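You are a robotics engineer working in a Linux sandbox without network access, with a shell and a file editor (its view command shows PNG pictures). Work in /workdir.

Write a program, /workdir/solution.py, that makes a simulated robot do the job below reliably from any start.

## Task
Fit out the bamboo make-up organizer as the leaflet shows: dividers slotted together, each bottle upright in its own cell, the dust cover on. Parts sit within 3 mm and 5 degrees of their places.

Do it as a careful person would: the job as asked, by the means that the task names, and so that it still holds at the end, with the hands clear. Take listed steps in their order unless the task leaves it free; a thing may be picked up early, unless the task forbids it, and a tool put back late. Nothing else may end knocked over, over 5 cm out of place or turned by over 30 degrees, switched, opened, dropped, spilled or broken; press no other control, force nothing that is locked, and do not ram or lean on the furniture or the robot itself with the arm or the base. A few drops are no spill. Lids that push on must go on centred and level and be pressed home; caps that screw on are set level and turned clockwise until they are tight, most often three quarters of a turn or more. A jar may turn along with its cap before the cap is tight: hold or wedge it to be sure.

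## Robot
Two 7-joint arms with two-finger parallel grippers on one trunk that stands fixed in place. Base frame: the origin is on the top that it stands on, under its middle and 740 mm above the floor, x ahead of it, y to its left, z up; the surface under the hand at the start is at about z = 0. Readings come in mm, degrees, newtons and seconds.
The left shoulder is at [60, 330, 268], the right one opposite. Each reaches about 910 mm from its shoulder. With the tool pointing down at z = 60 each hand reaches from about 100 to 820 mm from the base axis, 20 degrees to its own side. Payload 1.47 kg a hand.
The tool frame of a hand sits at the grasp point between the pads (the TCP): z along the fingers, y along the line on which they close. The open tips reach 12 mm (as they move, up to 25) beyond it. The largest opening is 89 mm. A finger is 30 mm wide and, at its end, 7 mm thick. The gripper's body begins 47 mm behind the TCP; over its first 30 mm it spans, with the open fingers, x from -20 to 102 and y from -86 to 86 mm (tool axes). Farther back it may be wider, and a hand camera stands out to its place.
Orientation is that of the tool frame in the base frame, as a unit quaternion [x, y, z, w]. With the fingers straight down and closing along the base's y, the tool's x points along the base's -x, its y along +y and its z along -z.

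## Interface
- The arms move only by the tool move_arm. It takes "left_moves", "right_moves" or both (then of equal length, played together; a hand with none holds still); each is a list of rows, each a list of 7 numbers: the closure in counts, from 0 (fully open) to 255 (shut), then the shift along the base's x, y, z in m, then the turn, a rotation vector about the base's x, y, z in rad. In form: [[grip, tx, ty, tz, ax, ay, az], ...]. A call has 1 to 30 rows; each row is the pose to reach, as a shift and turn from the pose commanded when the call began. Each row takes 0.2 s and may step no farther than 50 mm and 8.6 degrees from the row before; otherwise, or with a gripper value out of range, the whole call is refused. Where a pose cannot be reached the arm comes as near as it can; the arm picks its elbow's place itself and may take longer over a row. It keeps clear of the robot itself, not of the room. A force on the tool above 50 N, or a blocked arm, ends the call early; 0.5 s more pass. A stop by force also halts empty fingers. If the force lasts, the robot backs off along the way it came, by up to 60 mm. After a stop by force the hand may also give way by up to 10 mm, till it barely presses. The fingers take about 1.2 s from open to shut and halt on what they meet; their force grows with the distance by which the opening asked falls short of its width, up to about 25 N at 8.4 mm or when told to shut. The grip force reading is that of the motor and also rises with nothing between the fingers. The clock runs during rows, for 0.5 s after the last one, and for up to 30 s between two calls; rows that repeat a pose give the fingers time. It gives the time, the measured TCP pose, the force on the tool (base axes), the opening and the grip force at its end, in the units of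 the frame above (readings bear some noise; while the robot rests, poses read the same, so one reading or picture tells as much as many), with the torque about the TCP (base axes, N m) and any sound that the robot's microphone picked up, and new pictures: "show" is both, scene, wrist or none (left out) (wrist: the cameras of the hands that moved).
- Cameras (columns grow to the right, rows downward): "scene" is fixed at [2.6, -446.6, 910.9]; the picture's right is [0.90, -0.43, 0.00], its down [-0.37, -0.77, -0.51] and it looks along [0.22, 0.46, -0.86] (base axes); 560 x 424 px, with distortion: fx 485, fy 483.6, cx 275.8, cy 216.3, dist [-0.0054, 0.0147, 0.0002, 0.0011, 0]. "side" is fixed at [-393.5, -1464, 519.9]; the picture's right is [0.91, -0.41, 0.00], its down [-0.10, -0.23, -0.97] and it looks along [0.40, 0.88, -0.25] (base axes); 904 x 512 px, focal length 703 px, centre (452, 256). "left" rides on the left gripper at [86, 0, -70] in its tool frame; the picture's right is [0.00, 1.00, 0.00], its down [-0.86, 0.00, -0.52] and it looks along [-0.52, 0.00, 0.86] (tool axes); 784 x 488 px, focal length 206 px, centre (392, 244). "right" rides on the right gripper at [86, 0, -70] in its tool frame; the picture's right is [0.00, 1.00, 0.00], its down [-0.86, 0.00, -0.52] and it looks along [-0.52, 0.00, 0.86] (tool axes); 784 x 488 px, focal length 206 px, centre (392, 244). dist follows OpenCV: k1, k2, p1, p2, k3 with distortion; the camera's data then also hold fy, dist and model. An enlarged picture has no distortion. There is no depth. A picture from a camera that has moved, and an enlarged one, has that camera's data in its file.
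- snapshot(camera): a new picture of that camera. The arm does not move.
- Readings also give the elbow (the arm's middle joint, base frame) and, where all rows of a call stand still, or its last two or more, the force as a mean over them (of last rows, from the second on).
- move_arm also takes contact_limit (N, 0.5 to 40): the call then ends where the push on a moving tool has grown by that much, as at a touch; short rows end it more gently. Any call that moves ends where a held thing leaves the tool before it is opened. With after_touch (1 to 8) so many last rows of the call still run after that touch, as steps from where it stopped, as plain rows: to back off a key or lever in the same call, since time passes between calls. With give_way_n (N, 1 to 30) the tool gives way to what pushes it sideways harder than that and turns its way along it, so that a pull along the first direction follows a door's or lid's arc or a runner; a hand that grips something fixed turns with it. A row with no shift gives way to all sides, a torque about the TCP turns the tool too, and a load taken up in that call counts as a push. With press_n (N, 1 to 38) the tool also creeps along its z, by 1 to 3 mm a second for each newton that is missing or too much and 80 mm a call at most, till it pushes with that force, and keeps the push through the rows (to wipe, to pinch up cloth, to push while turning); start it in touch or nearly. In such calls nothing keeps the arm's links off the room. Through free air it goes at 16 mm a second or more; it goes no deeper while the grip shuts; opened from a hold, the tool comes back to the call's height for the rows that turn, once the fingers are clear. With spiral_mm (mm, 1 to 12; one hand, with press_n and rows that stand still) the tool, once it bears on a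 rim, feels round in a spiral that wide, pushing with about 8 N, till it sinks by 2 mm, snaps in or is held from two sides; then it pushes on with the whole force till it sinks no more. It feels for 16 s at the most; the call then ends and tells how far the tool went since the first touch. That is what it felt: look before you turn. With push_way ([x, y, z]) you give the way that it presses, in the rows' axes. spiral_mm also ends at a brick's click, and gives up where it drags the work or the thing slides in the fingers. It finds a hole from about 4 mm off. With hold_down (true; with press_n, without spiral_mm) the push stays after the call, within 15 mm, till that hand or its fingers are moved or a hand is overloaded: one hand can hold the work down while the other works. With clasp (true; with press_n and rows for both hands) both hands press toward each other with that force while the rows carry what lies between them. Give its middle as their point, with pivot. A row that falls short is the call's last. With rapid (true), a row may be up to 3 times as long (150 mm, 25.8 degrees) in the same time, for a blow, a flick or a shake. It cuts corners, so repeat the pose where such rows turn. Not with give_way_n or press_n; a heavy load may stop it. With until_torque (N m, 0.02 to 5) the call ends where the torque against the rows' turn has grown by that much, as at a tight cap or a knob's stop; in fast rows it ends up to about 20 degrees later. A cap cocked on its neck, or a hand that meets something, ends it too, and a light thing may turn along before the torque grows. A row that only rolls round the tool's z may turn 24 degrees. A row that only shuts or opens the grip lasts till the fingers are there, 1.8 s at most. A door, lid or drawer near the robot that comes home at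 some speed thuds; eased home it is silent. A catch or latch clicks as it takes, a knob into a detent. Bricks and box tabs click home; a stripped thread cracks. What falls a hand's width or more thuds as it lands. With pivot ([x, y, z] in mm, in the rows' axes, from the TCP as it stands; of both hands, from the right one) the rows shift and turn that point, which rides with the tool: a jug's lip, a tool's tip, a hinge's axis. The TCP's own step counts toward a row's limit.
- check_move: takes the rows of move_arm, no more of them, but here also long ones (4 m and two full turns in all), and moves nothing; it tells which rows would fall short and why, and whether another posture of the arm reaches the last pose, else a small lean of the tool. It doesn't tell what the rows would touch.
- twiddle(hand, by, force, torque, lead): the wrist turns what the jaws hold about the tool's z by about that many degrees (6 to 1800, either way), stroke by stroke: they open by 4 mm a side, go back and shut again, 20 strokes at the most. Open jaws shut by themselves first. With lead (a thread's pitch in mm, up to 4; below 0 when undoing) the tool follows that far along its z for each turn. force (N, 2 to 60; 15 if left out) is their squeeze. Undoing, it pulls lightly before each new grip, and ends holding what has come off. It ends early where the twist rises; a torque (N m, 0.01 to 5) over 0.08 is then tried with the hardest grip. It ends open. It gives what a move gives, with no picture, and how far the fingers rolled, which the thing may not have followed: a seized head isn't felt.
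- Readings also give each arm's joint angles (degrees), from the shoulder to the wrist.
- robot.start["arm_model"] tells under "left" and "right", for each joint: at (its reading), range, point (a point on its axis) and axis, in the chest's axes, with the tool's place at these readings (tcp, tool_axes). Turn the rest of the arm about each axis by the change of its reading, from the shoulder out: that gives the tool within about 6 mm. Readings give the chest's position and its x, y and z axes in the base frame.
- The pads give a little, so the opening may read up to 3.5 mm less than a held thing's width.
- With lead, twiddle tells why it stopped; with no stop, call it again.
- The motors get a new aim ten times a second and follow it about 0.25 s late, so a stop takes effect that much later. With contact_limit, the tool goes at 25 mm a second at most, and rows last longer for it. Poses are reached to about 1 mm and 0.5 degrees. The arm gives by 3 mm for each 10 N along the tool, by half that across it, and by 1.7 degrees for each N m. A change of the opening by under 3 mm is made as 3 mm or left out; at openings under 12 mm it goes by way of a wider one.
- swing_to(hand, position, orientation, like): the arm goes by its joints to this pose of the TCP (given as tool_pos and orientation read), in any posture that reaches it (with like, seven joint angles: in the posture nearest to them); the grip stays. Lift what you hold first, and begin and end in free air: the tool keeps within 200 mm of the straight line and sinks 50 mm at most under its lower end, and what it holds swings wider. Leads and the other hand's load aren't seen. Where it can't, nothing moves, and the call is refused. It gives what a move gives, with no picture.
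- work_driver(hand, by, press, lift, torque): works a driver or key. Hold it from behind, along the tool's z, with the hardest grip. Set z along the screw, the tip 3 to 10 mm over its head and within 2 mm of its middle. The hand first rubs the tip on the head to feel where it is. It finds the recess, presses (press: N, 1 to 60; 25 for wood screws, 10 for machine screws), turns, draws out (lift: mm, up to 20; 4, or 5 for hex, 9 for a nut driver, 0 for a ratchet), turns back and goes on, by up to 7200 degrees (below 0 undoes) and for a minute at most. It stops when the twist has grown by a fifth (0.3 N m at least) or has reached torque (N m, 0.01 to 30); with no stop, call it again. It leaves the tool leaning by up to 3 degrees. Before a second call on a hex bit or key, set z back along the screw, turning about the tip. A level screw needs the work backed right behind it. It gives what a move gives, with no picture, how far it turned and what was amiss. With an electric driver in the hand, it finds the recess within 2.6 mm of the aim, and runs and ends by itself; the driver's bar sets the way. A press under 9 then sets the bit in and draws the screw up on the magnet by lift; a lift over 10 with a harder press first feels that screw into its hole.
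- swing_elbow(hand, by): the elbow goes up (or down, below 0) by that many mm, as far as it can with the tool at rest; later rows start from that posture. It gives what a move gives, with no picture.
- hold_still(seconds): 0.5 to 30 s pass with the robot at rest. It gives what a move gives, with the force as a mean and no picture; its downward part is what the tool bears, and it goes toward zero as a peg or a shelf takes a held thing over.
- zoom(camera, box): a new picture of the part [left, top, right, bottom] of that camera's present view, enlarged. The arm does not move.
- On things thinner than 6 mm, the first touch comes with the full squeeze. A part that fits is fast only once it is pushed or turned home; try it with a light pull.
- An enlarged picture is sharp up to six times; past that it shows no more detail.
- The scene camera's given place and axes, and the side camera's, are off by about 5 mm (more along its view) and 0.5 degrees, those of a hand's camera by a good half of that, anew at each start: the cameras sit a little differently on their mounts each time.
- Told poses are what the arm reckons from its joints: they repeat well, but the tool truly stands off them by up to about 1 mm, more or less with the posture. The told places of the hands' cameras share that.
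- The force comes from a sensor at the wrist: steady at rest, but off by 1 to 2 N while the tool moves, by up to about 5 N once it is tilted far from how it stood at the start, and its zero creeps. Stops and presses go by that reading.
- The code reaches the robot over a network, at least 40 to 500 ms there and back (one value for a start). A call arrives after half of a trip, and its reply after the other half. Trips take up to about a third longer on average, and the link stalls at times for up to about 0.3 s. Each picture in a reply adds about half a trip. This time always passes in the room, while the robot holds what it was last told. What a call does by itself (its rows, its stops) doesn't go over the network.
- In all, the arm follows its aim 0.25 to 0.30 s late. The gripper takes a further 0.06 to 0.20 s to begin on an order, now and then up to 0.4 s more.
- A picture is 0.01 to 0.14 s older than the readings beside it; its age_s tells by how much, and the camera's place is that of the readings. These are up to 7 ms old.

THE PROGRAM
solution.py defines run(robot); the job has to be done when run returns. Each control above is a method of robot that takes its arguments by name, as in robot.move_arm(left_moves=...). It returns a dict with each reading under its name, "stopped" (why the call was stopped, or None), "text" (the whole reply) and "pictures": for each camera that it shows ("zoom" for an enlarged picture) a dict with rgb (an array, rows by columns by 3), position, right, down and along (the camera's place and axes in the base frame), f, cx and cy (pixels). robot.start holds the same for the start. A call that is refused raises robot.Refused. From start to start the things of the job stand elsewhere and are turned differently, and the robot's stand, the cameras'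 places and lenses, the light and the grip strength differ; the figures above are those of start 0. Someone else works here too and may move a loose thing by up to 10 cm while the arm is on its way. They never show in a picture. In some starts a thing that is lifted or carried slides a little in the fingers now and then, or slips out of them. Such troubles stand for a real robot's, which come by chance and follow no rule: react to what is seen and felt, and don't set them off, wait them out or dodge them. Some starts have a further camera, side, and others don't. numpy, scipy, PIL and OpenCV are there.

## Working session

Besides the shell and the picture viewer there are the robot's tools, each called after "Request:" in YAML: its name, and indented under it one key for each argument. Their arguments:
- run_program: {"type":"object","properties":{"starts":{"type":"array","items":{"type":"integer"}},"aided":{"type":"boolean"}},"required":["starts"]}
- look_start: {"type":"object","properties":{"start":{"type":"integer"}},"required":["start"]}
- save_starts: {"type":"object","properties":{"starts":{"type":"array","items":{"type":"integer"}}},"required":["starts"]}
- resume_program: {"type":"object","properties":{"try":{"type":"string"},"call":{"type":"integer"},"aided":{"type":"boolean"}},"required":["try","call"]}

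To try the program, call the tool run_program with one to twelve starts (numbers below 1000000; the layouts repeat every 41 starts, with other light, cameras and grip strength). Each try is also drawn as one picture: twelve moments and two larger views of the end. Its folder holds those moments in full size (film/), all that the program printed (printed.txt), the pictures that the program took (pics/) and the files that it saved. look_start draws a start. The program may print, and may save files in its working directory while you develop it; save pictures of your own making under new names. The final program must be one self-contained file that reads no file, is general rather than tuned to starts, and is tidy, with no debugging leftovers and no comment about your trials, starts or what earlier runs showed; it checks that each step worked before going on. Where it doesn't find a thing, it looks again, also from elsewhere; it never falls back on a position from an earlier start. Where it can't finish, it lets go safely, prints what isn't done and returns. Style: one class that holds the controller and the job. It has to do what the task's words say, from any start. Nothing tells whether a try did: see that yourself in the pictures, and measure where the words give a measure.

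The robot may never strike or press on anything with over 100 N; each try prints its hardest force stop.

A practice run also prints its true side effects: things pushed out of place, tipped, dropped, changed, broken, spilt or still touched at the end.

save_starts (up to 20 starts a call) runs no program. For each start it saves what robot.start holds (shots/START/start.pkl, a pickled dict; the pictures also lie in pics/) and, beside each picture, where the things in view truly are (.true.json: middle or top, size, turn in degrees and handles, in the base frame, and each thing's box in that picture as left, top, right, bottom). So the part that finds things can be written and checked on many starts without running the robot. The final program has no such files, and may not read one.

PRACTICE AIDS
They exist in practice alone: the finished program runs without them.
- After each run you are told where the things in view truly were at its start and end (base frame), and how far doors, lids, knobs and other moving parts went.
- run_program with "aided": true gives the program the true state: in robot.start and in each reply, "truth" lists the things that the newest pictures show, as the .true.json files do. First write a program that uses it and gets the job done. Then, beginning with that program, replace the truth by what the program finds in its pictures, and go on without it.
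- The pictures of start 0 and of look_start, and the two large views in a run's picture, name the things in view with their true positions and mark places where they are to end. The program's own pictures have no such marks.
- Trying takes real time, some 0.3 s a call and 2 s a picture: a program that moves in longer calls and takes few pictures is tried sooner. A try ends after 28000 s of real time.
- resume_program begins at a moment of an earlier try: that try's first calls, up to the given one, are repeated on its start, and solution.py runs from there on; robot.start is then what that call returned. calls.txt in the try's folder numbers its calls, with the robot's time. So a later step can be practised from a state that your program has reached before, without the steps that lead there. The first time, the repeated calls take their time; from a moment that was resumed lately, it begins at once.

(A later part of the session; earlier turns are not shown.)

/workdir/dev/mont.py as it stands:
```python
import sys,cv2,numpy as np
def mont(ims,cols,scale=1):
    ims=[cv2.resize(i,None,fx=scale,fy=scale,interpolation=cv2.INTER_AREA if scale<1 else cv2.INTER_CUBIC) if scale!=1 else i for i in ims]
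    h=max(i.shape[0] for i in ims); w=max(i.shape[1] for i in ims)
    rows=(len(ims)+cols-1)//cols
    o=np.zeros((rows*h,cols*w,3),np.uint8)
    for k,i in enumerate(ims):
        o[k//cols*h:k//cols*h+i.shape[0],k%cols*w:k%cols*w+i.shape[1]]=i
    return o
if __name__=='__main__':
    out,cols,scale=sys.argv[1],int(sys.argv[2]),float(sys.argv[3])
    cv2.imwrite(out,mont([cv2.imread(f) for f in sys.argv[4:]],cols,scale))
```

```bash
cd /workdir && cat dev/src/c_vision.py; cat dev/inj5.py; cat dev/c20.py; cat /tmp/t.py
```

```text
# ---------------------------------------------------------------- pictures

# How far a thing on the table, or a camera on its hand, may plausibly shift and turn in a fit.
ON_TABLE = (8, 8, 0, 0, 0, 8)
MOUNT_PLAY = (3, 3, 3, 0.5, 0.5, 0.5)


def eye_of(view):
    return view.told @ view.mount.pose


def project(view, points):
    """Pixel places and depths of points in the base frame."""
    local = carry(inv(eye_of(view)), points)
    depth = np.maximum(local[..., 2], 1.0)
    return view.centre + view.focal * local[..., :2] / depth[..., None], depth


def cached(view, key, make):
    if key not in view.cache:
        view.cache[key] = make()
    return view.cache[key]


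def colours(view, octave):
    if octave == 0:
        return cached(view, 0, lambda: cv2.GaussianBlur(view.rgb.astype(np.float32), (0, 0), 0.8))
    return cached(view, octave, lambda: cv2.pyrDown(colours(view, octave - 1)))


def threads(view, octave):
    """The picture with nothing left but its hair-thin bright lines."""
    if octave == 0:
        return cached(view, 'threads',
                      lambda: cv2.morphologyEx(view.rgb.mean(2, np.float32), cv2.MORPH_TOPHAT, np.ones((5, 5))))
    return cached(view, ('threads', octave), lambda: cv2.pyrDown(threads(view, octave - 1)))


def slopes(view, octave):
    """The colour gradient's products xx, xy and yy."""
    def make():
        gx, gy = (cv2.Sobel(colours(view, octave), cv2.CV_32F, *d, scale=1 / 8) for d in ((1, 0), (0, 1)))
        return np.dstack([(gx * gx).mean(2), (gx * gy).mean(2), (gy * gy).mean(2)])
    return cached(view, ('slopes', octave), make)


def tones(view, pixels):
    """Hue, saturation and lightness at the pixel places."""
    smooth = cached(view, 'smooth', lambda: cv2.GaussianBlur(view.rgb, (0, 0), 0.8))
    lab = cv2.cvtColor(sample(smooth, pixels).reshape(1, -1, 3) / np.float32(255), cv2.COLOR_RGB2Lab)
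    light, a, b = lab.reshape(-1, 3).T.reshape((3,) + pixels.shape[:-1])
    return np.degrees(np.arctan2(b, a)), 100 * np.hypot(a, b) / (light + 16), light


def likeness(view, paint, pixels):
    """From 0 to 1, how well the pixel places match the paint; 'any' stands for all but the table's."""
    if paint == 'any':
        return 1 - np.maximum(*(likeness(view, other, pixels) for other in TABLE_PAINTS))
    match = np.float32(1)
    for tone, (low, high), soft in zip(tones(view, pixels), PAINTS[paint], (7, 8, 10)):
        match = match * np.clip(1 - np.maximum(low - tone, tone - high) / soft, 0, 1)
    return match


def uncovered(view):
    """1 where the picture is free of the camera's own hand, else 0."""
    def make():
        mask = np.zeros(view.rgb.shape[:2], np.float32)
        mask[2:-2, 2:-2] = 1
        boxes = hand_blocks(view.opening)
        for low, high in [((-38, -55, -58), (38, 55, -47)), *boxes[4:]]:
            pixels, _ = project(view, carry(view.tool, block(*zip(np.subtract(low, 0.7), np.add(high, 0.7)))))
            cv2.fillConvexPoly(mask, cv2.convexHull(pixels.clip(-2e4, 2e4).round().astype(np.int32)), 0)
        return mask
    return cached(view, 'uncovered', make)


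def sample(image, pixels, octave=0):
    """The image's values at the pixel places, which may have any leading shape."""
    spots = pixels.reshape(-1, 2) / 2 ** octave
    count = len(spots)
    spots = np.vstack([spots, np.zeros((1024 - count % 1024, 2))]).clip(-9e3, 9e3).astype(np.float32)
    values = cv2.remap(image, spots.reshape(-1, 1024, 2), None, cv2.INTER_LINEAR)
    return values.reshape(len(spots), -1)[:count].reshape(pixels.shape[:-1] + image.shape[2:])


def in_sight(view, points, others, body=None):
    """Which points nothing hides; the edge of the picture and the hand are left to `uncovered`."""
    eye, seen = eye_of(view)[:3, 3], np.ones(len(points), bool)
    if len(points) and len(others):
        middle = points.mean(0)
        gaps = gaps_to_rays(np.array([carry(other.pose, other.shape.middle) for other in others]), middle, eye)
        spread = norm(points - middle, axis=1).max() + 2
        for other in (other for other, gap in zip(others, gaps) if gap < other.shape.radius + spread):
            seen[seen] = ~blocked(points[seen], eye, other, 1.0)
    if body is not None:
        seen[seen] = ~blocked(points[seen], eye, body, -0.15)
    return seen


def outline(view, body, others):
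    """Places, directions, lengths and line flags of the body's silhouette and crease samples in sight."""
    edges = body.shape.edges
    rays = carry(inv(body.pose), eye_of(view)[:3, 3]) - edges[:, :3]
    one, two = (edges[:, 6:9] * rays).sum(1), (edges[:, 9:12] * rays).sum(1)
    crease = (edges[:, 6:9] * edges[:, 9:12]).sum(1) < 0.5
    edges = edges[(one * two < 0) | (crease & (one > 0))]
    points = carry(body.pose, edges[:, :3])
    seen = in_sight(view, points, others, body)
    return points[seen], edges[seen, 3:6] @ body.pose[:3, :3].T, edges[seen, 12], edges[seen, 13] > 0


def skin_in_sight(view, body, others):
    """Places and paints of some skin samples that face the camera."""
    points = carry(body.pose, body.shape.skin[:, :3])
    rays = eye_of(view)[:3, 3] - points
    facing = ((body.shape.skin[:, 3:] @ body.pose[:3, :3].T) * rays).sum(1) / norm(rays, axis=1)
    picks = np.flatnonzero((facing > 0.3) & np.isin(body.shape.paints, list(PAINTS)))
    picks = picks[::1 + len(picks) // 150]
    picks = picks[in_sight(view, points[picks], others, body)]
    return points[picks], body.shape.paints[picks]


def across(view, points, directions):
    """Pixel places, depths and unit normals in the picture of edge samples."""
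    pixels, depth = project(view, points)
    along = project(view, points + directions)[0] - pixels
    along /= np.maximum(norm(along, axis=-1, keepdims=True), 1e-9)
    return pixels, depth, along[..., ::-1] * (-1, 1)


def octave_for(view, depth, size):
    """The octave of the picture in which a pixel spans about so many mm."""
    return int(np.clip(np.round(np.log2(size * view.focal / np.median(depth))), 0, 5))


def rate_shifts(body, shifts, views, others, step):
    """For each shift of the body, from 0 to 1, how well edges and colours in the views bear it out."""
    edge_sum = edge_count = paint_sum = paint_count = 1e-6
    for view in views:
        samples = outline(view, body, others)
        points, directions, lengths, lines = (s[::1 + len(s) // 160] for s in samples)
        if len(points) < 5:
            continue
        pixels, depth, normals = across(view, points + shifts[:, None], directions)
        octave = octave_for(view, depth, step / 2)
        xx, xy, yy = np.moveaxis(sample(slopes(view, octave), pixels, octave), -1, 0)
        over = np.maximum(xx * normals[..., 0] ** 2 + 2 * xy * normals.prod(-1) + yy * normals[..., 1] ** 2, 0)
        strength = np.maximum(np.sqrt(over) - np.sqrt(np.maximum(xx + yy - over, 0)), 0)
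        if lines.any():
            octave = octave_for(view, depth, 1.2)
            left, mid, right = (sample(threads(view, octave), pixels + k * 2 ** octave * normals, octave)
                                for k in (-2, 0, 2))
            strength = np.where(lines, 2 * np.maximum(mid - np.maximum(left, right), 0), strength)
        weight = sample(uncovered(view), pixels) * lengths / lengths.sum()
        edge_sum = edge_sum + (weight * strength / (strength + 4)).sum(1)
        edge_count = edge_count + weight.sum(1)
        points, paints = skin_in_sight(view, body, others)
        for paint in set(paints):
            pixels, _ = project(view, points[paints == paint] + shifts[:, None])
            weight = sample(uncovered(view), pixels) / len(points)
            paint_sum = paint_sum + (weight * likeness(view, paint, pixels)).sum(1)
            paint_count = paint_count + weight.sum(1)
    floor = np.full(len(shifts), 0.6)
    return 0.7 * edge_sum / np.maximum(edge_count, floor) + 0.3 * paint_sum / np.maximum(paint_count, floor)


def search(form, poses, views, others, shifts, step):
    """Each pose at the best of the shifts, which lie a step apart, as (rating, pose), the best first."""
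    found = []
    for pose in poses:
        ratings = rate_shifts(Record(shape=form, pose=pose), shifts, views, others, step)
        found.append((ratings.max(), frame(shifts[ratings.argmax()]) @ pose))
    return sorted(found, key=first_of, reverse=True)


def nearest_edges(view, pixels, normals, depth, reach, lines):
    """Offset along the normal, in pixels, and strength of the clearest step, or bright line, within the reach."""
    octave = octave_for(view, depth, 1.2 if lines else reach / 4)
    scale = 2 ** octave
    width = np.maximum(reach * view.focal / depth / scale, 1.2)[:, None]
    steps = np.arange(-np.ceil(width.max()) - 3, np.ceil(width.max()) + 3.1, 0.5)
    line = pixels[:, None] + scale * steps[:, None] * normals[:, None]
    along = scale * normals[:, None, ::-1] * (1, -1)
    image = (threads if lines else colours)(view, octave)
    profile = sum(sample(image, line + k * along, octave) for k in (-1.5, -0.5, 0.5, 1.5)) / 4
    if lines:
        answer = np.maximum(profile[:, 4:-4] - np.maximum(profile[:, :-8], profile[:, 8:]), 0)
    else:
        answer = norm(profile[:, 5:-3] - profile[:, 3:-5], axis=2) / np.sqrt(3)
    before, here, after, steps = answer[:, :-2], answer[:, 1:-1], answer[:, 2:], steps[5:-5]
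    peaks = np.where((here >= before) & (here > after), here, 0)
    best = np.arange(len(pixels)), (np.sqrt(peaks) * np.exp(-0.5 * (steps / width) ** 2)).argmax(1)
    bend = np.minimum(before[best] - 2 * here[best] + after[best], -1e-6)
    return scale * (steps[best[1]] + 0.25 * np.clip((before[best] - after[best]) / bend, -2, 2)), peaks[best]


def fit(body, views, others, freedom, reach=4.0, axes=np.eye(3), mount=None):
    """Moves the body till its edges lie on those in the views, and tells which share of them then does.

    The freedom gives how far it may plausibly shift along and turn about the axes. With a mount, the place of
    the camera on its hand is fitted too.
    """
    spread = np.maximum(np.r_[freedom, MOUNT_PLAY if mount else ()], 1e-5)
    moved, share = np.zeros(len(spread)), 0.0
    for near in np.geomspace(reach, 0.5, 7):
        pivot = frame(carry(body.pose, body.shape.middle), axes)
        rows, misses, weights, met, total = [], [], [], 0.0, 0.0
        for view in views:
            samples = outline(view, body, others)
            inside = sample(uncovered(view), project(view, samples[0])[0]) > 0.99
            points, directions, lengths, lines = (s[inside] for s in samples)
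            if len(points) < 5:
                continue
            pixels, depth, normals = across(view, points, directions)
            offset, strength = nearest_edges(view, pixels, normals, depth, near, False)
            if lines.any():
                offset, strength = np.where(lines, nearest_edges(view, pixels, normals, depth, near, True),
                                            (offset, strength))
            eye, grain = eye_of(view), depth / view.focal
            push = np.c_[normals, -(normals * (pixels - view.centre)).sum(1) / view.focal] @ eye[:3, :3].T
            row = [sign * np.c_[push @ at[:3, :3], np.radians(np.cross(points - at[:3, 3], push)) @ at[:3, :3]]
                   for sign, at in [(1, pivot)] + [(-1, eye)] * bool(mount)]
            miss, slack = offset * grain, np.maximum(near, 1.2 * grain)
            rows.append(np.hstack(row))
            misses.append(miss)
            weights.append(lengths / 5 * strength / (strength + 4) / (1 + (2 * miss / slack) ** 2) ** 2
                           / (0.04 + (0.4 * grain) ** 2))
            met += lengths[(abs(miss) < 1.3 * slack) & (strength > 1.5)].sum()
            total += lengths.sum()
        if total < 30:
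            return 0.0
        rows, misses, weights = np.vstack(rows), np.hstack(misses), np.hstack(weights)
        change = np.linalg.solve(rows.T @ (rows * weights[:, None]) + np.diag(spread ** -2),
                                 rows.T @ (weights * misses) - moved / spread ** 2)
        moved += change
        body.pose = pivot @ twist(change[:6]) @ inv(pivot) @ body.pose
        if mount:
            mount.pose = mount.pose @ twist(change[6:])
        share = met / total
    return share


def paint_map(paint, grid, views, others):
    """The mean likeness to the paint at points, over the views that cover them."""
    total, seen = np.zeros(len(grid), np.float32), np.zeros(len(grid), np.float32)
    for view in views:
        pixels, depth = project(view, grid)
        covered = np.flatnonzero((sample(uncovered(view), pixels) > 0.5) & (depth < 700))
        if len(covered):
            match = likeness(view, paint, pixels[covered])
            match[match > 0.05] *= in_sight(view, grid[covered[match > 0.05]], others)
            total[covered] += match
            seen[covered] += 1
    return total / np.maximum(seen, 1)


def table_outline(views):
    """The convex outline of the table top."""
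    xs, ys = np.arange(-300, 900, 10), np.arange(-800, 800, 10)
    grid = block(xs, ys, [0])
    match = sum(paint_map(paint, grid, views, []) for paint in TABLE_PAINTS)
    mask = (match > 0.7).reshape(len(xs), len(ys)).astype(np.uint8)
    _, labels = cv2.connectedComponents(cv2.morphologyEx(mask, cv2.MORPH_OPEN, np.ones((5, 5))))
    top = labels.ravel() == 1 + np.bincount(labels.ravel(), minlength=2)[1:].argmax()
    return ConvexHull(grid[top, :2]).equations


def within(outline_planes, points, margin):
    return (points[..., :2] @ outline_planes[:, :2].T + outline_planes[:, 2]).max(-1) < -margin


def colour_spots(paint, height, radius, views, others, table, count):
    """The likeliest places on the table for a patch of this paint, seen at this height."""
    pitch = max(4.0, radius / 5)
    xs, ys = np.arange(-200, 800, pitch), np.arange(-750, 750, pitch)
    grid = block(xs, ys, [height])
    mean = (paint_map(paint, grid, views, others) * within(table, grid, 35)).reshape(len(xs), len(ys))
    near, far = (cv2.GaussianBlur(mean, (0, 0), k * radius / pitch) for k in (0.6, 1.5))
    patch, spots = (near - far).ravel(), []
    while len(spots) < count and patch.max() > 0.02:
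        spots.append(grid[patch.argmax(), :2])
        patch[norm(grid[:, :2] - spots[-1], axis=1) < 1.6 * radius] = 0
    return spots


def best_views(views, place, others, count=3):
    """The views that show the surroundings of a place most fully and finely."""
    points, rated = place + block((-20, 20), (-20, 20), (0, 25)), []
    for view in views:
        pixels, depth = project(view, points)
        share = (sample(uncovered(view), pixels) * in_sight(view, points, others)).mean()
        if share > 0.3:
            rated.append((share ** 2 * min(view.focal / depth.mean(), 2), view))
    return [view for _, view in sorted(rated, key=first_of, reverse=True)[:count]]


def rating(body, views, others, step=2.5):
    return float(rate_shifts(body, np.zeros((1, 3)), views, others, step)[0])


def best_fit(form, guesses, views, others, shifts, step, freedom, axes=np.eye(3)):
    """The best of the poses guessed for a shape, shifted and refined, as (rating, pose)."""
    best = 0.0, guesses[0]
    for _, pose in search(form, guesses, views, others, shifts, step)[:3]:
        body = Record(shape=form, pose=pose)
        fit(body, views, others, freedom, 1.3 * step, axes)
        best = max(best, (rating(body, views, others, min(step, 2.5)), body.pose), key=first_of)
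    return best


def best_apart(form, found, others):
    """The best of the matches, each given as (rating, pose), that lie where nothing else is."""
    taken = np.array([carry(other.pose, other.shape.middle) for other in others])
    return max(((score, pose) for score, pose in found if norm(taken - carry(pose, form.middle), axis=1).min() > 20),
               key=first_of, default=(0, np.eye(4)))


def fit_mount(body, views, others, mount):
    """Fits a camera's mount along with the pose of a thing on the table; tells which share of its edges is met.

    Each view is first matched alone, since the mount may be off by as much as lies between parallel edges.
    """
    start, corners, seen = body.pose, body.shape.corners, []
    guesses = [start @ level(0, 0, yaw, z) for yaw in (-1.5, 0, 1.5) for z in (-8, -4, 0, 4, 8)]
    for view in views:
        _, pose = best_fit(body.shape, guesses, [view], others, disc(16, 1.5), 1.5, (8, 8, 4, 0, 0, 8))
        seen.append(project(view, carry(pose, corners)))

    def misses(unknown):
        mount.pose, body.pose = twist(unknown[:6]), start @ level(*unknown[6:])
        gaps = [(project(view, carry(body.pose, corners))[0] - pixels) * depth[:, None] / view.focal
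                for view, (pixels, depth) in zip(views, seen)]
        return np.r_[np.ravel(gaps), unknown[:6] / MOUNT_PLAY]

    misses(least_squares(misses, np.zeros(9), loss='soft_l1').x)
    return fit(body, views, others, ON_TABLE, 2.5, mount=mount)
# each wanted part is let go once, at a random height of the lift
class Inj5(Dev):
    dropped = set()

    def lift(self, hand):
        part = hand.load
        if part.name in self.dropped or not WANT(part):
            return super().lift(hand)
        self.dropped.add(part.name)
        rng = np.random.default_rng(int(abs(hand.tool[0, 3]) * 1000))
        self.slide(hand, frame((*rng.normal(0, 2.5, 2), rng.uniform(45, 92))) @ hand.tool, 20)
        if hand.load:
            hand.load, hand.opening = None, hand.width + 12
            self.play(hand, [hand.tool] * 4)
            self.set_fingers(hand, 0)
            self.lose(part)
            self.fresh = part
        return False

    def find(self, part, views):
        if getattr(self, 'fresh', None) is part:
            self.fresh = None
            ts = [t for t in self.truth if part.name.split()[0] in t['name'] and part.kind in t['name']]
            self.say('landed', part.name, 'from', part.origin[:2, 3].round(), round(yaw_of(part.origin)), [(t['centre'], t['yaw'], t['tilt'], t['foot_top_z']) for t in ts])
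        return super().find(part, views)

    def install(self, part):
        if WANT(part) or part.kind == 'divider':
            try:
                super().install(part)
            except RuntimeError as e:
                self.say('FAILED', e)
                raise

    def sort_foundations(self):
        pass

    def watch(self, truth):
        self.truth = truth

    def say(self, *words):
        super().say(*words)
        self.events = [e for e in self.events if re.search('FAILED|SHORT|NO PLAN', e)]
Dev = Inj5
WANT = lambda part: part.kind == 'divider'
"""offline re-find of dropped parts"""
import sys,re,glob,ast,time; sys.path.insert(0,'/workdir/dev')
from show import *
from numpy.linalg import norm,inv
def job_at(v):
    J=S.OrganizerJob.__new__(S.OrganizerJob); J.parts=J.list_parts()
    J.hands=[Record(name=n,side=s,shoulder=np.array([60.,330*s,268]),load=None) for n,s in(('left',1),('right',-1))]
    J.fixtures=[Record(shape=S.POST,pose=np.eye(4))]+[Record(shape=S.PILLAR,pose=S.frame(h.shoulder*(1,1,0))) for h in J.hands]
    J.leaflet=Record(shape=S.LEAFLET,pose=v.leaflet); J.tray=Record(shape=S.TRAY,pose=v.poses['tray']); J.holder=Record(shape=S.HOLDER,pose=v.holder); J.table=v.table
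    for p in J.parts:
        p.pose=v.poses.get(p.name)
        if p.name not in v.racked: p.rack_row=None
    return J
def cases(pattern='023_*'):
    for d in sorted(glob.glob('/workdir/runs/'+pattern)):
        run=d.split('/')[-1]; V=None
        for l in open(d+'/log.txt'):
            m=re.match(r'.*\|v(\d+)\] landed (.*) from \[(.*?)\] (-?\d+) (\[.*)',l)
            if m:
                V=V or load_run(run)
                yield run,V,int(m[1]),m[2],S.level(*map(float,m[3].split()),int(m[4]),100),ast.literal_eval(m[5])
if __name__=='__main__':
  want=sys.argv[1] if len(sys.argv)>1 else ''; ok=0;n=0
  for run,V,i,name,last,ts in cases():
    if not re.search(want,name): continue
    J=job_at(V[i]); p=[p for p in J.parts if p.name==name][0]; p.last_seen=last; p.pose=None
    t0=time.process_time(); score,pose=J.spot_fallen(p,[V[i]],J.things(p))
    c=S.carry(pose,p.shape.middle); t=min(ts,key=lambda t:norm(c-t[0]))
    dy=S.wrap(S.yaw_of(pose)-t[1],p.period) if p.period and t[2]<20 else 0
    good=norm(c-t[0])<9 and abs(dy)<12 and S.stands(pose)==(t[2]<35); ok+=good; n+=1
    if not good or score<.6: print(run[4:],i,name,'%.2f'%score,(c-t[0]).round(),'dyaw %.0f'%dy,'tilt',t[2],S.stands(pose),'GOOD' if good else '','%.1fs'%(time.process_time()-t0))
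    V[i].cache.clear()
  print(ok,n)
import sys,collections; sys.path.insert(0,'/workdir/dev')
from c20 import *
V=load_run('030_start96'); J=job_at(V[31])
for h in J.hands: h.parked=False; h.tool=None
J.parts[1].pose=J.parts[2].pose=None
p=J.parts[3]; H=J.holder.pose
goals=[S.frame(S.MEETING_PLACE)@S.spin('x',l)@S.spin('z',y) for l in(45,-45) for y in(0,180)]
for roll in(38,45,52,60,75,90,120,135):
  out=[]
  for dx in (0,5):
    p.pose=H@S.frame((dx,8,8))@S.grounded(p.shape,S.spin('x',roll)); J.parts[0].pose=None
    P=list(J.plans(p,goals)); out.append((len(P),max([round(q.take.room,1) for q in P],default=0),collections.Counter(int(q.pinch[0,3]) for q in P).most_common(3)))
  print(roll,out)
```

```bash
cd /workdir && for s in 107 108 111 112; do echo == $s; grep -v "tray \|hook\|  tr\|load \|calibrate" runs/037_start$s/log.txt | cut -c1-230 | grep -v "find .*\(serum\|lacquer\|foundation\|cover\)" | head -48; done
```

```text
== 107
[ 141|c73|v19] find long divider 1 0.64 [ 89.13 146.38   0.    -0.     0.   -91.78]
[ 141|c73|v19] stock {'tray': (281, 20, -89), 'long divider 1': (69, 147, -92), 'long divider 2': (29, 148, -92), 'short divider 1': (149, 145, -92), 'short divider 2': (109, 146, -92), 'cream foundation': (252, -168, -14), 'beige
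[ 172|c76|v19] plan long divider 1 left spot 0.00 tilt 0.00 rolls -4.64 52.72 room 11.14 12.50
[ 181|c80|v20] recheck long divider 1 0.64 [ 0.08 -0.43 -0.03]
[ 192|c85|v21] recheck long divider 1 0.62 [-0.46 -0.42 -0.03]
[ 195|c86|v21] grip 4.80 [130. -75. -72. 180. -72.  75.  38.]
[ 201|c90|v22] LOSE long divider 1 [ 64.21 144.54  61.89] {'name': 'long brown divider', 'centre': [65.0, 145.0, 33.0], 'size': [153.0, 5.0, 30.0], 'yaw': -92.0, 'tilt': 0, 'foot_top_z': [18.0, 48.0]}
[ 204|c93|v23] landed long divider 1 from [ 69. 147.] -92 [([29.0, 149.0, 23.0], -92.0, 0, [8.0, 38.0]), ([65.0, 145.0, 33.0], -92.0, 0, [18.0, 48.0])]
[ 204|c93|v23] find long divider 1 0.74 [ 64.25 149.58   8.    -0.     0.   -91.94]
[ 223|c99|v25] study 0.40 2
[ 223|c99|v25] LOSE long divider 1 [ 64.25 149.58   8.  ] {'name': 'long brown divider', 'centre': [65.0, 145.0, 33.0], 'size': [153.0, 5.0, 30.0], 'yaw': -92.0, 'tilt': 0, 'foot_top_z': [18.0, 48.0]}
[ 258|c102|v26] find long divider 1 0.74 [ 64.08 149.49   8.    -0.     0.   -92.02]
[ 276|c108|v28] study 0.68 2
[ 309|c111|v28] plan long divider 1 left spot 0.00 tilt 0.05 rolls -3.70 52.72 room 9.58 12.50
[ 315|c114|v29] recheck long divider 1 0.76 [-0.    0.26 -0.06]
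[ 327|c121|v30] recheck long divider 1 0.71 [ 0.   -0.36  0.05]
[ 330|c122|v30] grip 4.80 [122. -62. -58. 181. -58.  61.  31.]
[ 338|c128|v33] SLIDE long divider 1 [ 0.37 -0.53  3.52] tilt 0 yaw 0.28
[ 338|c128|v33] LOADOFF [ 0.37 -0.86  3.51] yaw 0.15 tilt 0 gap 4.80
[ 344|c132|v35] SLIDE long divider 1 [ 0.97 -0.16  3.32] tilt 0 yaw -0.07
[ 344|c132|v35] LOADOFF [ 0.97 -0.76  3.3 ] yaw -0.34 tilt 0 gap 4.80
[ 391|c166|v35] EASE left 3.6 3.7:-0.9,0.2,2.5 3.7:-2.3,-4.1,11.6 3.6:-1.3,-1.3,9.6 3.6:-0.6,0.7,5.4 3.6:-0.8,-0.2,6.2 3.6:-0.5,0.6,5.5
[ 398|c172|v37] seated 0.68 [ 0.62  0.45  1.84 -0.52 -0.52  0.42]
[ 401|c175|v37] plan long divider 2 left spot 0.00 tilt 0.00 rolls 8.08 56.69 room 12.19 13.00
[ 406|c178|v38] recheck long divider 2 0.66 [0.05 0.3  0.05]
[ 416|c182|v39] recheck long divider 2 0.66 [-0.35  0.12 -0.04]
[ 418|c183|v39] grip 4.80 [138. -63. -66. 181. -66.  63.  47.]
[ 425|c187|v40] LOSE long divider 2 [ 24.45 144.3   77.9 ] {'name': 'long brown divider', 'centre': [25.0, 144.0, 33.0], 'size': [153.0, 5.0, 30.0], 'yaw': -92.0, 'tilt': 0, 'foot_top_z': [18.0, 48.0]}
[ 428|c190|v41] landed long divider 2 from [ 29. 149.] -92 [([25.0, 144.0, 33.0], -92.0, 0, [18.0, 48.0]), ([280.0, 51.0, 23.0], 1.0, 0, [8.0, 38.0])]
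[ 428|c190|v41] find long divider 2 0.74 [ 25.2  148.66   8.    -0.     0.   -91.6 ]
[ 445|c196|v43] study 0.73 2
[ 478|c199|v43] plan long divider 2 left spot 0.00 tilt 0.00 rolls 8.55 56.69 room 8.65 13.00
[ 482|c202|v44] recheck long divider 2 0.76 [0.   0.08 0.05]
[ 495|c209|v45] recheck long divider 2 0.71 [ 0.   -0.14  0.04]
[ 498|c210|v45] grip 4.80 [130. -54. -50. 181. -50.  53.  39.]
[ 550|c248|v50] ease left -0.5 -0.3:0.0,-0.4,1.7 -0.5:-0.8,-2.3,6.8
[ 557|c254|v52] seated 0.64 [-0.06 -0.1   0.64 -0.25  0.01 -0.14]
[ 561|c257|v52] plan short divider 1 left spot -8.00 tilt 0.00 rolls -28.53 -31.61 room 13.00 4.85
[ 566|c260|v53] recheck short divider 1 0.72 [ 0.62 -0.31  0.01]
[ 573|c263|v54] recheck short divider 1 0.58 [0.04 0.45 0.06]
[ 576|c264|v54] grip 4.80 [ 85. -41. -38. 181. -38.  39.  -6.]
[ 582|c268|v55] LOSE short divider 1 [150.72 145.7   62.53] {'name': 'short cream divider', 'centre': [135.0, 147.0, 18.0], 'size': [129.0, 5.0, 30.0], 'yaw': -92.0, 'tilt': 123, 'foot_top_z': [8.0, 29.0]}
[ 586|c271|v56] landed short divider 1 from [149. 144.] -92 [([109.0, 146.0, 23.0], -92.0, 0, [8.0, 38.0]), ([135.0, 147.0, 18.0], -92.0, 123, [8.0, 29.0])]
[ 586|c271|v56] find short divider 1 0.84 [147.65 146.63  25.17  89.27 -92.75 -53.55]
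[ 602|c277|v58] study 0.86 2
[ 637|c279|v58] NO PLAN short divider 1
[ 652|c282|v58] plan short divider 2 left spot -8.00 tilt 0.00 rolls -17.33 -25.66 room 4.13 16.00
[ 652|c282|v58] CLEAR short divider 2
== 108
[ 121|c74|v19] find long divider 1 0.60 [210.82 215.25   0.     0.     0.   -80.13]
[ 121|c74|v19] stock {'tray': (176, -10, -13), 'long divider 1': (191, 212, -80), 'long divider 2': (152, 205, -80), 'short divider 1': (270, 226, -80), 'short divider 2': (231, 219, -80), 'cream foundation': (154, -286, 25), 'bei
[ 153|c77|v19] plan long divider 1 left spot 0.00 tilt -0.00 rolls -38.10 -27.62 room 13.00 10.71
[ 159|c80|v20] recheck long divider 1 0.64 [-0.58 -0.29 -0.87]
[ 167|c85|v21] recheck long divider 1 0.62 [ 0.13  0.11 -0.04]
[ 169|c86|v21] grip 4.80 [ 85. -85. -76. 181. -76.  84.   5.]
[ 174|c90|v22] LOSE long divider 1 [192.49 217.44  72.27] {'name': 'long brown divider', 'centre': [178.0, 215.0, 18.0], 'size': [153.0, 5.0, 30.0], 'yaw': -81.0, 'tilt': 124, 'foot_top_z': [8.0, 29.0]}
[ 177|c93|v23] landed long divider 1 from [191. 212.] -81 [([152.0, 206.0, 23.0], -81.0, 0, [8.0, 38.0]), ([178.0, 215.0, 18.0], -81.0, 124, [8.0, 29.0])]
[ 177|c93|v23] find long divider 1 0.32 [191.01 217.97  25.17  97.47 -80.42 -46.43]
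[ 190|c96|v24] find long divider 1 0.28 [188.43 221.49  17.17  97.88 -79.75 -46.04]
[ 221|c101|v24]   check: right (row 29: the arm would meet the other arm; short by 21.0 mm and 3.0 degrees; no clear posture reach
[ 231|c109|v25] find long divider 1 0.56 [190.39 217.2   25.17  95.7  -83.3  -48.09]
[ 268|c120|v27] study 0.60 2
[ 301|c122|v27] NO PLAN long divider 1
[ 310|c125|v27] plan long divider 2 left spot 5.20 tilt -12.00 rolls -20.18 -28.79 room 4.26 16.00
[ 310|c125|v27] CLEAR long divider 2
[ 313|c128|v28] recheck long divider 2 0.64 [-0.25  0.35  0.09]
[ 320|c132|v29] recheck long divider 2 0.63 [-0.33 -0.   -0.11]
[ 322|c133|v29] grip 4.80 [ 54. -38.   8. 181.   1.  48. -22.]
[ 328|c137|v30] LOSE long divider 2 [152.98 207.48  81.44] {'name': 'long brown divider', 'centre': [178.0, 215.0, 18.0], 'size': [153.0, 5.0, 30.0], 'yaw': -81.0, 'tilt': 124, 'foot_top_z': [8.0, 29.0]}
[ 331|c140|v31] landed long divider 2 from [151. 207.] -81 [([125.0, 203.0, 11.0], -90.0, 129, [0.0, 23.0]), ([178.0, 215.0, 18.0], -81.0, 124, [8.0, 29.0])]
[ 331|c140|v31] find long divider 2 0.53 [138.55 203.75  17.17  90.96 -90.41 -52.2 ]
[ 346|c146|v33] study 0.71 2
[ 377|c149|v33] plan long divider 1 left spot -73.50 tilt 0.13 rolls 14.44 23.48 room 4.58 76.22
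[ 382|c152|v34] recheck long divider 1 0.75 [-0.02  0.12  0.04]
[ 395|c160|v35] recheck long divider 1 0.40 [-0.08  0.13  0.21]
[ 395|c160|v35] LOSE long divider 1 [189.96 217.14  27.25] {'name': 'long brown divider', 'centre': [178.0, 215.0, 18.0], 'size': [153.0, 5.0, 30.0], 'yaw': -81.0, 'tilt': 124, 'foot_top_z': [8.0, 29.0]}
[ 395|c160|v35] not gripped None
[ 402|c165|v36] find long divider 1 0.59 [189.85 216.79  25.17  96.21 -82.49 -47.63]
[ 417|c171|v38] study 0.71 2
[ 449|c174|v38] plan long divider 1 left spot -73.50 tilt 0.08 rolls 14.46 23.48 room 4.59 76.22
[ 452|c177|v39] recheck long divider 1 0.74 [ 0. -0. -0.]
[ 461|c182|v40] recheck long divider 1 0.47 [ 0.01 -0.26 -0.03]
[ 463|c183|v40] grip 30.00 [ 65. -21.  18. 177. -52.  36.  48.]
[ 485|c193|v41] HANDOVER 4.80 30.00 [-0.8 -1.8  0.3] [0.  1.  3.4]
[ 520|c217|v41] EASE left 3.1 4.5:-0.3,0.3,2.3 3.4:0.1,0.3,2.9 3.4:0.1,0.2,2.9 2.9:0.1,-0.1,2.9 2.9:0.2,-0.2,2.8 2.8:0.1,0.0,2.8
[ 528|c225|v43] study 0.73 2
[ 559|c228|v43] plan long divider 1 right spot 0.00 tilt 0.06 rolls -6.11 1.72 room 16.09 10.71
[ 562|c231|v44] recheck long divider 1 0.72 [-0.   -0.28 -0.04]
[ 573|c238|v45] recheck long divider 1 0.67 [ 0.   -0.25  0.04]
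[ 575|c239|v45] grip 4.80 [-14. -12.  23. 167.  10.  24.  -1.]
[ 619|c279|v50] ease left 0.2 26.9:0.8,0.7,1.9 0.6:-0.6,0.0,1.3 0.2:-1.9,0.0,3.4
[ 624|c285|v52] seated 0.44 [ 1.05 -0.32  1.72  0.71 -0.36 -0.25]
[ 628|c287|v52] NO PLAN long divider 2
[ 657|c298|v54] study 0.59 2
[ 691|c300|v54] NO PLAN long divider 2
[ 715|c306|v56] study 0.70 2
[ 748|c308|v56] NO PLAN long divider 2
== 111
[ 128|c74|v19] find long divider 1 0.64 [281.87 325.54  -0.    -0.     0.   -85.53]
[ 128|c74|v19] stock {'tray': (210, 13, 133), 'long divider 1': (262, 324, -86), 'long divider 2': (222, 321, -86), 'short divider 1': (342, 330, -86), 'short divider 2': (302, 327, -86), 'cream foundation': (302, 200, 69), 'beige
[ 158|c77|v19] plan long divider 1 left spot 0.00 tilt -0.00 rolls -83.82 -73.86 room 13.00 12.50
[ 165|c81|v20] recheck long divider 1 0.67 [ 0.02  0.53 -0.06]
[ 171|c84|v21] recheck long divider 1 0.61 [-0.22 -0.11 -0.02]
[ 173|c85|v21] grip 4.90 [ 41. -51. -61. 178. -59.  52. -47.]
[ 179|c89|v22] LOSE long divider 1 [262.95 324.05  58.79] {'name': 'long brown divider', 'centre': [246.0, 324.0, 17.0], 'size': [153.0, 5.0, 30.0], 'yaw': -85.0, 'tilt': 118, 'foot_top_z': [8.0, 27.0]}
[ 183|c92|v23] landed long divider 1 from [262. 324.] -86 [([222.0, 321.0, 23.0], -86.0, 0, [8.0, 38.0]), ([246.0, 324.0, 17.0], -85.0, 118, [8.0, 27.0])]
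[ 183|c92|v23] find long divider 1 0.59 [259.66 325.07  25.17  93.68 -86.43 -49.9 ]
[ 195|c98|v25] study 0.62 2
[ 228|c100|v25] NO PLAN long divider 1
[ 241|c107|v25] plan long divider 2 right spot 9.37 tilt 22.00 rolls 21.60 28.63 room 3.72 16.00
[ 241|c107|v25] CLEAR long divider 2
[ 241|c108|v25]   check: right (row 28: the arm would meet the other arm; short by 36.0 mm and 5.0 degrees; another posture of the
[ 241|c109|v25]   check: right (row 27: the arm would meet the other arm; short by 40.0 mm and 6.0 degrees; another posture of the
[ 241|c110|v25]   check: right (row 26: the arm would meet the other arm; short by 4.0 mm and 1.0 degrees; another posture of the 
[ 243|c112|v25] NOT PICKED long divider 2
[ 249|c118|v27] study 0.62 2
[ 282|c120|v27] NO PLAN long divider 1
[ 294|c127|v27] plan long divider 2 right spot 55.37 tilt 22.00 rolls 23.42 13.48 room 4.33 16.00
[ 294|c127|v27] CLEAR long divider 2
[ 311|c133|v28] recheck long divider 2 0.72 [ 1.68  1.09 -0.06]
[ 322|c140|v29] recheck long divider 2 0.68 [-0.18  0.48  0.23]
[ 324|c141|v29] grip 4.90 [ 36.  40.  37. 111. -35.  19.   0.]
[ 330|c145|v30] LOSE long divider 2 [224.28 323.01  97.27] {'name': 'long brown divider', 'centre': [246.0, 324.0, 17.0], 'size': [153.0, 5.0, 30.0], 'yaw': -85.0, 'tilt': 118, 'foot_top_z': [8.0, 27.0]}
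[ 348|c153|v31] landed long divider 2 from [224. 320.] -86 [([192.0, 309.0, 7.0], -79.0, 107, [0.0, 14.0]), ([246.0, 324.0, 17.0], -85.0, 118, [8.0, 27.0])]
[ 348|c153|v31] find long divider 2 0.68 [205.27 311.1   17.17  97.3  -80.72 -46.6 ]
[ 361|c159|v33] study 0.78 2
[ 394|c161|v33] NO PLAN long divider 1
[ 414|c170|v33] plan short divider 2 right spot 1.37 tilt 22.00 rolls 28.64 24.44 room 13.01 16.00
[ 414|c170|v33] CLEAR short divider 2
[ 427|c175|v34] recheck short divider 2 0.73 [ 0.33 -0.77 -0.13]
[ 439|c182|v35] recheck short divider 2 0.70 [-0.15 -0.01  0.25]
[ 441|c183|v35] grip 4.90 [ 38.  54.  38.  87. -34.  32. -10.]
[ 447|c187|v36] LOSE short divider 2 [306.19 329.22  62.39] {'name': 'short cream divider', 'centre': [286.0, 330.0, 18.0], 'size': [129.0, 5.0, 30.0], 'yaw': -86.0, 'tilt': 118, 'foot_top_z': [8.0, 27.0]}
[ 464|c195|v37] landed short divider 2 from [303. 326.] -85 [([286.0, 330.0, 18.0], -86.0, 118, [8.0, 27.0]), ([342.0, 330.0, 23.0], -86.0, 0, [8.0, 38.0])]
[ 464|c195|v37] find short divider 2 0.73 [290.12 330.15   8.    -0.    -0.   -85.  ]
[ 477|c201|v39] study 0.77 2
[ 510|c203|v39] NO PLAN long divider 1
[ 528|c212|v39] plan short divider 2 right spot 1.37 tilt 22.00 rolls 27.81 24.44 room 5.59 16.00
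[ 528|c212|v39] CLEAR short divider 2
[ 540|c217|v40] recheck short divider 2 0.37 [ 0.   -3.5   2.99]
[ 540|c217|v40] LOSE short divider 2 [290.12 330.15   8.  ] {'name': 'short cream divider', 'centre': [286.0, 330.0, 18.0], 'size': [129.0, 5.0, 30.0], 'yaw': -86.0, 'tilt': 118, 'foot_top_z': [8.0, 27.0]}
[ 556|c225|v41] find short divider 2 0.72 [290.   329.66   8.    -0.     0.   -83.8 ]
[ 570|c231|v43] study 0.77 2
[ 602|c233|v43] NO PLAN long divider 1
[ 622|c242|v43] plan short divider 2 right spot 1.37 tilt 22.00 rolls 29.18 24.44 room 5.49 16.00
[ 622|c242|v43] CLEAR short divider 2
== 112
[ 130|c73|v19] find long divider 1 0.58 [ 177.72  130.93   -0.      0.     -0.   -125.23]
[ 130|c73|v19] stock {'tray': (305, -133, -91), 'long divider 1': (161, 142, -125), 'long divider 2': (129, 166, -125), 'short divider 1': (227, 96, -125), 'short divider 2': (194, 119, -125), 'cream foundation': (545, -208, 9), '
[ 161|c76|v19] plan long divider 1 left spot 0.00 tilt -0.00 rolls -63.62 59.84 room 13.00 12.50
[ 169|c80|v20] recheck long divider 1 0.54 [ 0.94  1.81 -0.15]
[ 181|c87|v21] recheck long divider 1 0.52 [ 0.15  0.03 -0.03]
[ 183|c88|v21] grip 4.80 [ 68. -30. -10. 179. -10.  31. -58.]
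[ 189|c92|v22] LOSE long divider 1 [160.71 140.23  68.19] {'name': 'long brown divider', 'centre': [171.0, 132.0, 18.0], 'size': [153.0, 5.0, 30.0], 'yaw': -125.0, 'tilt': 124, 'foot_top_z': [8.0, 29.0]}
[ 193|c95|v23] landed long divider 1 from [163. 140.] -126 [([129.0, 164.0, 23.0], -125.0, 0, [8.0, 38.0]), ([171.0, 132.0, 18.0], -125.0, 124, [8.0, 29.0])]
[ 193|c95|v23] find long divider 1 0.11 [213.43 173.11   2.5   83.94 -38.39 -38.39]
[ 208|c98|v24] find long divider 1 0.14 [215.97 171.25  17.17 109.91 -54.83 -31.66]
[ 256|c108|v25] find long divider 1 0.16 [188.07 141.72   2.17  21.25  75.72 131.16]
[ 256|c109|v25]   check: right (row 5: the arm would meet the other arm; short by 3.0 mm and 8.0 degrees; another posture of the a
[ 256|c110|v25]   check: right (row 4: the arm would meet the other arm; short by 2.0 mm and 4.0 degrees; another posture of the a
[ 256|c111|v25]   check: right (row 6: the arm would meet the other arm; short by 3.0 mm and 7.0 degrees; another posture of the a
[ 275|c113|v25]   check: right (row 5: the arm would meet the other arm; short by 3.0 mm and 8.0 degrees; another posture of the a
[ 275|c114|v25]   check: right (row 4: the arm would meet the other arm; short by 2.0 mm and 4.0 degrees; another posture of the a
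[ 275|c115|v25]   check: right (row 6: the arm would meet the other arm; short by 3.0 mm and 7.0 degrees; another posture of the a
[ 275|c118|v25]   check: right (row 7: the arm would meet the other arm; short by 3.0 mm and 8.0 degrees; another posture of the a
[ 275|c119|v25]   check: right (row 6: the arm would meet the other arm; short by 2.0 mm and 6.0 degrees; another posture of the a
[ 278|c122|v25]   check: right (row 5: the arm would meet the other arm; short by 4.0 mm and 10.0 degrees; another posture of the 
[ 278|c123|v25]   check: right (row 4: the arm would meet the other arm; short by 3.0 mm and 6.0 degrees; another posture of the a
[ 278|c124|v25]   check: right (row 5: the arm would meet the other arm; short by 2.0 mm and 4.0 degrees; another posture of the a
[ 280|c127|v25]   check: right (row 6: the arm would meet the other arm; short by 2.0 mm and 5.0 degrees; another posture of the a
[ 308|c141|v26] find long divider 1 0.23 [ 160.78  139.61    8.     -0.     -0.   -126.27]
[ 337|c145|v27] find long divider 1 0.22 [ 162.32  144.06    8.      0.     -0.   -124.54]
[ 356|c149|v28] find long divider 1 0.17 [158.27 107.23   2.17  59.42 -10.01 -17.33]
[ 371|c152|v29] find long divider 1 0.24 [204.11 165.46   2.17  58.12 -18.   -31.18]
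[ 390|c155|v30] find long divider 1 0.46 [ 397.84 -156.51    0.     -0.      0.    -90.4 ]
[ 406|c158|v31] find long divider 1 0.35 [ 168.89  135.68    8.     -0.     -0.   -123.11]
[ 435|c166|v32] find long divider 1 0.26 [289.53 -52.9   17.17 120.    -0.01  -0.01]
[ 457|c170|v33] find long divider 1 0.21 [ 446.76 -180.73    2.17   59.23  -11.53  -19.97]
[ 476|c174|v34] find long divider 1 0.17 [200.53 167.56  17.17  87.48 -95.14 -54.93]
[ 491|c177|v35] find long divider 1 0.17 [200.53 167.56  17.17  87.48 -95.14 -54.93]
[ 505|c180|v36] find long divider 1 0.59 [159.62 162.13   2.5   17.66 118.13 118.13]
[ 538|c192|v38] study 0.32 2
[ 538|c192|v38] LOSE long divider 1 [159.62 162.13   2.5 ] {'name': 'long brown divider', 'centre': [171.0, 132.0, 18.0], 'size': [153.0, 5.0, 30.0], 'yaw': -125.0, 'tilt': 124, 'foot_top_z': [8.0, 29.0]}
[ 571|c195|v39] find long divider 1 0.25 [163.81 101.43  20.5   39.27 102.96 102.96]
[ 587|c198|v40] find long divider 1 0.23 [163.95 101.22  20.5   39.36 102.89 102.89]
[ 636|c208|v41] find long divider 1 0.21 [ 219.33 -159.27    8.     -0.      0.    -90.33]
[ 636|c209|v41]   check: right (row 2: the arm would meet the other arm; short by 3.0 mm and 7.0 degrees; another posture of the a
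[ 656|c214|v41]   check: right (row 7: the arm would meet the other arm; short by 4.0 mm and 10.0 degrees; no clear posture reache
[ 656|c216|v41]   check: right (row 6: the arm would meet the other arm; short by 2.0 mm and 6.0 degrees; no clear posture reaches
[ 658|c219|v41]   check: right (row 2: the arm would meet the other arm; short by 3.0 mm and 8.0 degrees; no clear posture reaches
[ 660|c224|v41]   check: right (row 6: the arm would meet the other arm; short by 2.0 mm and 5.0 degrees; no clear posture reaches
[ 689|c238|v42] find long divider 1 0.27 [161.05 142.87   8.     0.    -0.    54.13]
[ 718|c242|v43] find long divider 1 0.18 [157.38  94.19  17.17  37.95 138.94  80.22]
[ 736|c246|v44] find long divider 1 0.15 [179.51 152.94   2.17  37.92  59.19 102.51]
[ 750|c249|v45] find long divider 1 0.61 [183.6  137.78   2.5   35.06 106.34 106.34]
```

```bash
cd /workdir && cat dev/debug.py; cat dev/show.py; nproc; free -g | head -2
```

```text
# ================================================================ development hooks
import pickle, re, time, traceback
np.set_printoptions(precision=2, suppress=True, linewidth=200)
LOG = open('log.txt', 'w')


def true_pose(t, part):
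    return level(*t['centre'][:2], t['yaw'], t['foot_top_z'][0])


def true_for(truth, part):
    word = {'divider': part.name.split()[0], 'cover': 'cover'}.get(part.kind, part.paint)
    kind = {'divider': 'divider', 'cover': 'cover'}.get(part.kind, part.kind)
    ts = [t for t in truth or () if word in t['name'] and kind in t['name']]
    at = part.pose[:3, 3] if part.pose is not None else np.zeros(3)
    return min(ts, key=lambda t: norm(np.array(t['centre']) - at), default=None)


class Dev(OrganizerJob):
    def __init__(self, robot):
        self.log, self.truth, self.t0, self.events = [], None, time.process_time(), []
        super().__init__(robot)

    def say(self, *words):
        line = ' '.join(['[%4.0f|c%d|v%d]' % (self.reading['time_s'], sum(self.robot.calls.values()), len(self.log) - 1),
                         *['%.2f' % w if isinstance(w, float) else str(w) for w in words]])
        print(line, file=LOG, flush=True)
        if str(words[0]).isupper():
            self.events.append(line[:90])

    def view_from(self, hand, picture):
        v = super().view_from(hand, picture)
        if hasattr(self, 'parts'):
            self.log.append(dict(rgb=cv2.imencode('.jpg', v.rgb, [cv2.IMWRITE_JPEG_QUALITY, 98, cv2.IMWRITE_JPEG_SAMPLING_FACTOR, cv2.IMWRITE_JPEG_SAMPLING_FACTOR_444])[1], told=v.told, mount=hand.mount.pose.copy(), focal=v.focal, centre=v.centre,
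                                 tool=v.tool, opening=v.opening, hand=hand.name, load=hand.load and hand.load.name,
                                 time=self.reading['time_s'], truth=self.truth, poses={
                                     getattr(b, 'name', 'tray'): b.pose.copy() for b in [self.tray, *self.parts] if b.pose is not None},
                                 racked=[p.name for p in self.racked()], table=self.table,
                                 leaflet=self.leaflet.pose, holder=self.holder.pose))
        return v

    def play(self, hand, poses, **options):
        load = hand.load
        ok = super().play(hand, poses, **options)
        if not ok:
            self.say('DROP' if load and not hand.load else 'SHORT', hand.name, self.reading['stopped'], untwist(inv(poses[-1]) @ hand.tool), hand.gap, hand.force)
        sound = [l for l in self.reading['text'].split('\n') if 'ound' in l or 'thud' in l or 'heard' in l]
        if sound:
            self.say('SOUND', sound)
        return ok

    def lose(self, part):
        self.say('LOSE', part.name, part.pose[:3, 3], true_for(self.truth, part))
        super().lose(part)

    def trace(self, hand, bottom, push):
        self.steps = getattr(self, 'steps', []) + ['%.1f:%.1f,%.1f,%.1f' % (hand.tool[2, 3] - bottom, *(push[:2] @ hand.tool[:2, :2]), push[2])] * int(norm(push) > 1.3)

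    def ease_down(self, hand, bottom, rest):
        self.steps = []
        super().ease_down(hand, bottom, rest)
        left = hand.tool[2, 3] - bottom
        self.say('ease' if abs(left) < 2.5 else 'EASE', 'left %.1f' % left, ' '.join(self.steps))

    def measure_load(self, hand, slid=12):
        ok, just_gripped = super().measure_load(hand, slid), not slid
        t = true_for(self.truth, hand.load)
        if just_gripped:
            self.hold0 = hand.hold
        if t and stands(hand.load.pose):
            off = (np.array(t['centre']) - carry(hand.load.pose, hand.load.shape.middle)) @ hand.tool[:3, :3]
            drift = (np.array(t['centre']) - carry(hand.tool @ self.hold0, hand.load.shape.middle)) @ hand.tool[:3, :3]
            if norm(drift) > 2.6 or t['tilt'] > 2:
                self.say('SLIDE', hand.load.name, drift, 'tilt', t['tilt'], 'yaw', wrap(t['yaw'] - yaw_of(hand.tool @ self.hold0), 180))
            self.say('  true load' if norm(off) < 3.5 else 'LOADOFF', off, 'yaw', wrap(t['yaw'] - yaw_of(hand.load.pose), 180), 'tilt', t['tilt'], 'gap', hand.gap)
        return ok

    def study(self, part, *more):
        ok = super().study(part, *more)
        t = true_for(self.truth, part)
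        if t:
            self.say('  true study', (np.array(t['centre']) - carry(part.pose, part.shape.middle)) @ spin('z', yaw_of(part.pose))[:3, :3], 'yaw', wrap(t['yaw'] - yaw_of(part.pose), part.period or 1), 'tilt', t['tilt'], np.degrees(np.arccos(part.pose[2, 2].clip(-1, 1))))
        return ok

    def take_stock(self):
        super().take_stock()
        self.say('stock', {getattr(b, 'name', 'tray'): (*b.pose[:2, 3].round().astype(int).tolist(), round(yaw_of(b.pose))) for b in [self.tray, *self.parts]})

    def watch(self, truth):
        old, self.truth = getattr(self, 'known', []), truth
        busy = [p for p in self.parts if p is getattr(self, 'current', None) and p.name in getattr(self, 'gripped', ())]
        for t in truth:
            same = [o for o in old if o['name'] == t['name']]
            d = min((norm(np.subtract(o['centre'], t['centre'])) for o in same), default=0)
            if d > 4 and not any(p.kind in t['name'] for p in busy) and len(same) == 1 + ('divider' in t['name'] and 'holder' not in t['name']):
                self.say('MOVED', t['name'][:14], t['centre'], 'by %.0f' % d, 'tilt', t['tilt'], 'yaw', t['yaw'], same[0]['yaw'])
        self.known = truth + [o for o in old if not any(t['name'] == o['name'] for t in truth)]

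    def pick(self, part, plan):
        self.current, self.hold0 = part, inv(plan.pinch)
        return super().pick(part, plan)

    def set_fingers(self, hand, opening):
        if opening == 0:
            self.gripped = [self.current.name]
        return super().set_fingers(hand, opening)

    def verdict(self):
        tray = [t for t in self.truth or () if t['name'] == 'bamboo organizer']
        if not tray:
            return ''
        T, bad, worst = level(*tray[0]['centre'][:2], tray[0]['yaw']), [], [0, 0]
        for part in self.parts:
            keep, part.pose = part.pose, T @ part.seat
            t = true_for(self.truth, part)
            if t is None:
                bad.append(part.name + '?')
                continue
            off = untwist(inv(part.pose) @ true_pose(t, part))
            d, a = norm(off[:3]), max(abs(wrap(off[5], part.period)) if part.period else 0, t['tilt'])
            worst = [max(worst[0], d), max(worst[1], a)]
            if d > 3 or a > 5:
                bad.append(part.name)
        return 'worst %.1f mm %.0f deg; bad: %s' % (*worst, bad if len(bad) < 4 else len(bad))


class Tap:
    def __init__(self, robot):
        self._r, self.job, self.calls, self.last = robot, None, {}, None

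    def __getattr__(self, name):
        f = getattr(self._r, name)
        if name in ('start', 'Refused'):
            return f

        def call(**kw):
            r = f(**kw)
            self.calls[name] = self.calls.get(name, 0) + 1
            if self.job is not None:
                if r.get('truth'):
                    self.job.watch(r['truth'])
                if name == 'check_move' and 'fall short' in r['text']:
                    text = re.sub(r'row [0-9, ]+ \(', '(', r['text']).replace('hand would fall short: ', '')[:105]
                    if text[:45] != self.last:
                        self.job.say('  check:', text.replace('\n', ' '))
                    self.last = text[:45]
            return r
        return call


def run(robot):
    tap = Tap(robot)
    job = tap.job = Dev(tap)
    try:
        job.run()
    except Exception:
        print(traceback.format_exc()[-600:])
    pickle.dump(job.log, open('log.pkl', 'wb'))
    job.say('end', job.verdict())
    print('\n'.join(job.events[:6]))
    print('END done', sum(p.done for p in job.parts), 'events', len(job.events), job.verdict(), 'cpu %.0f MB %d' % (time.process_time() - job.t0, __import__('resource').getrusage(0).ru_maxrss // 1024))
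"""show.py run views... : overlays of logged views"""
import sys; sys.path.insert(0,'/workdir/dev')
from load import *
from mont import mont
S=module()
def load_run(run):
    L=pickle.load(open(f'/workdir/runs/{run}/log.pkl','rb')); V=[]
    for d in L:
        v=Record(**d); v.rgb=cv2.imdecode(d['rgb'],1); v.mount=Record(pose=d['mount']); v.cache={}; V.append(v)
    return V
PARTS={p.name:p for p in S.OrganizerJob.list_parts()}
def bodies(v): return {n:Record(name=n,shape=S.TRAY if n=='tray' else PARTS[n].shape,pose=p.copy()) for n,p in v.poses.items()}
if __name__=='__main__':
    V=load_run(sys.argv[1]); ims=[]; raw='raw' in sys.argv
    for i in [int(a) for a in sys.argv[2:] if a!='raw']:
        v=V[i]; B=list(bodies(v).values())
        im=v.rgb[...,::-1].copy() if raw else overlay(S,v,B,B); cv2.putText(im,'%d %s'%(i,v.hand),(5,20),0,.6,(0,0,255),2); ims.append(im)
    n=len(ims); cv2.imwrite('/tmp/m.png',mont(ims,min(n,2 if n<=4 else 3),1 if n<=4 else .75))
2
               total        used        free      shared  buff/cache   available
Mem:               3           0           3           0           0           3
```

```bash
cd /workdir && python3 dev/show.py 037_start112 22 23 24 26 31 37 raw
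```

```text
(no output)
```

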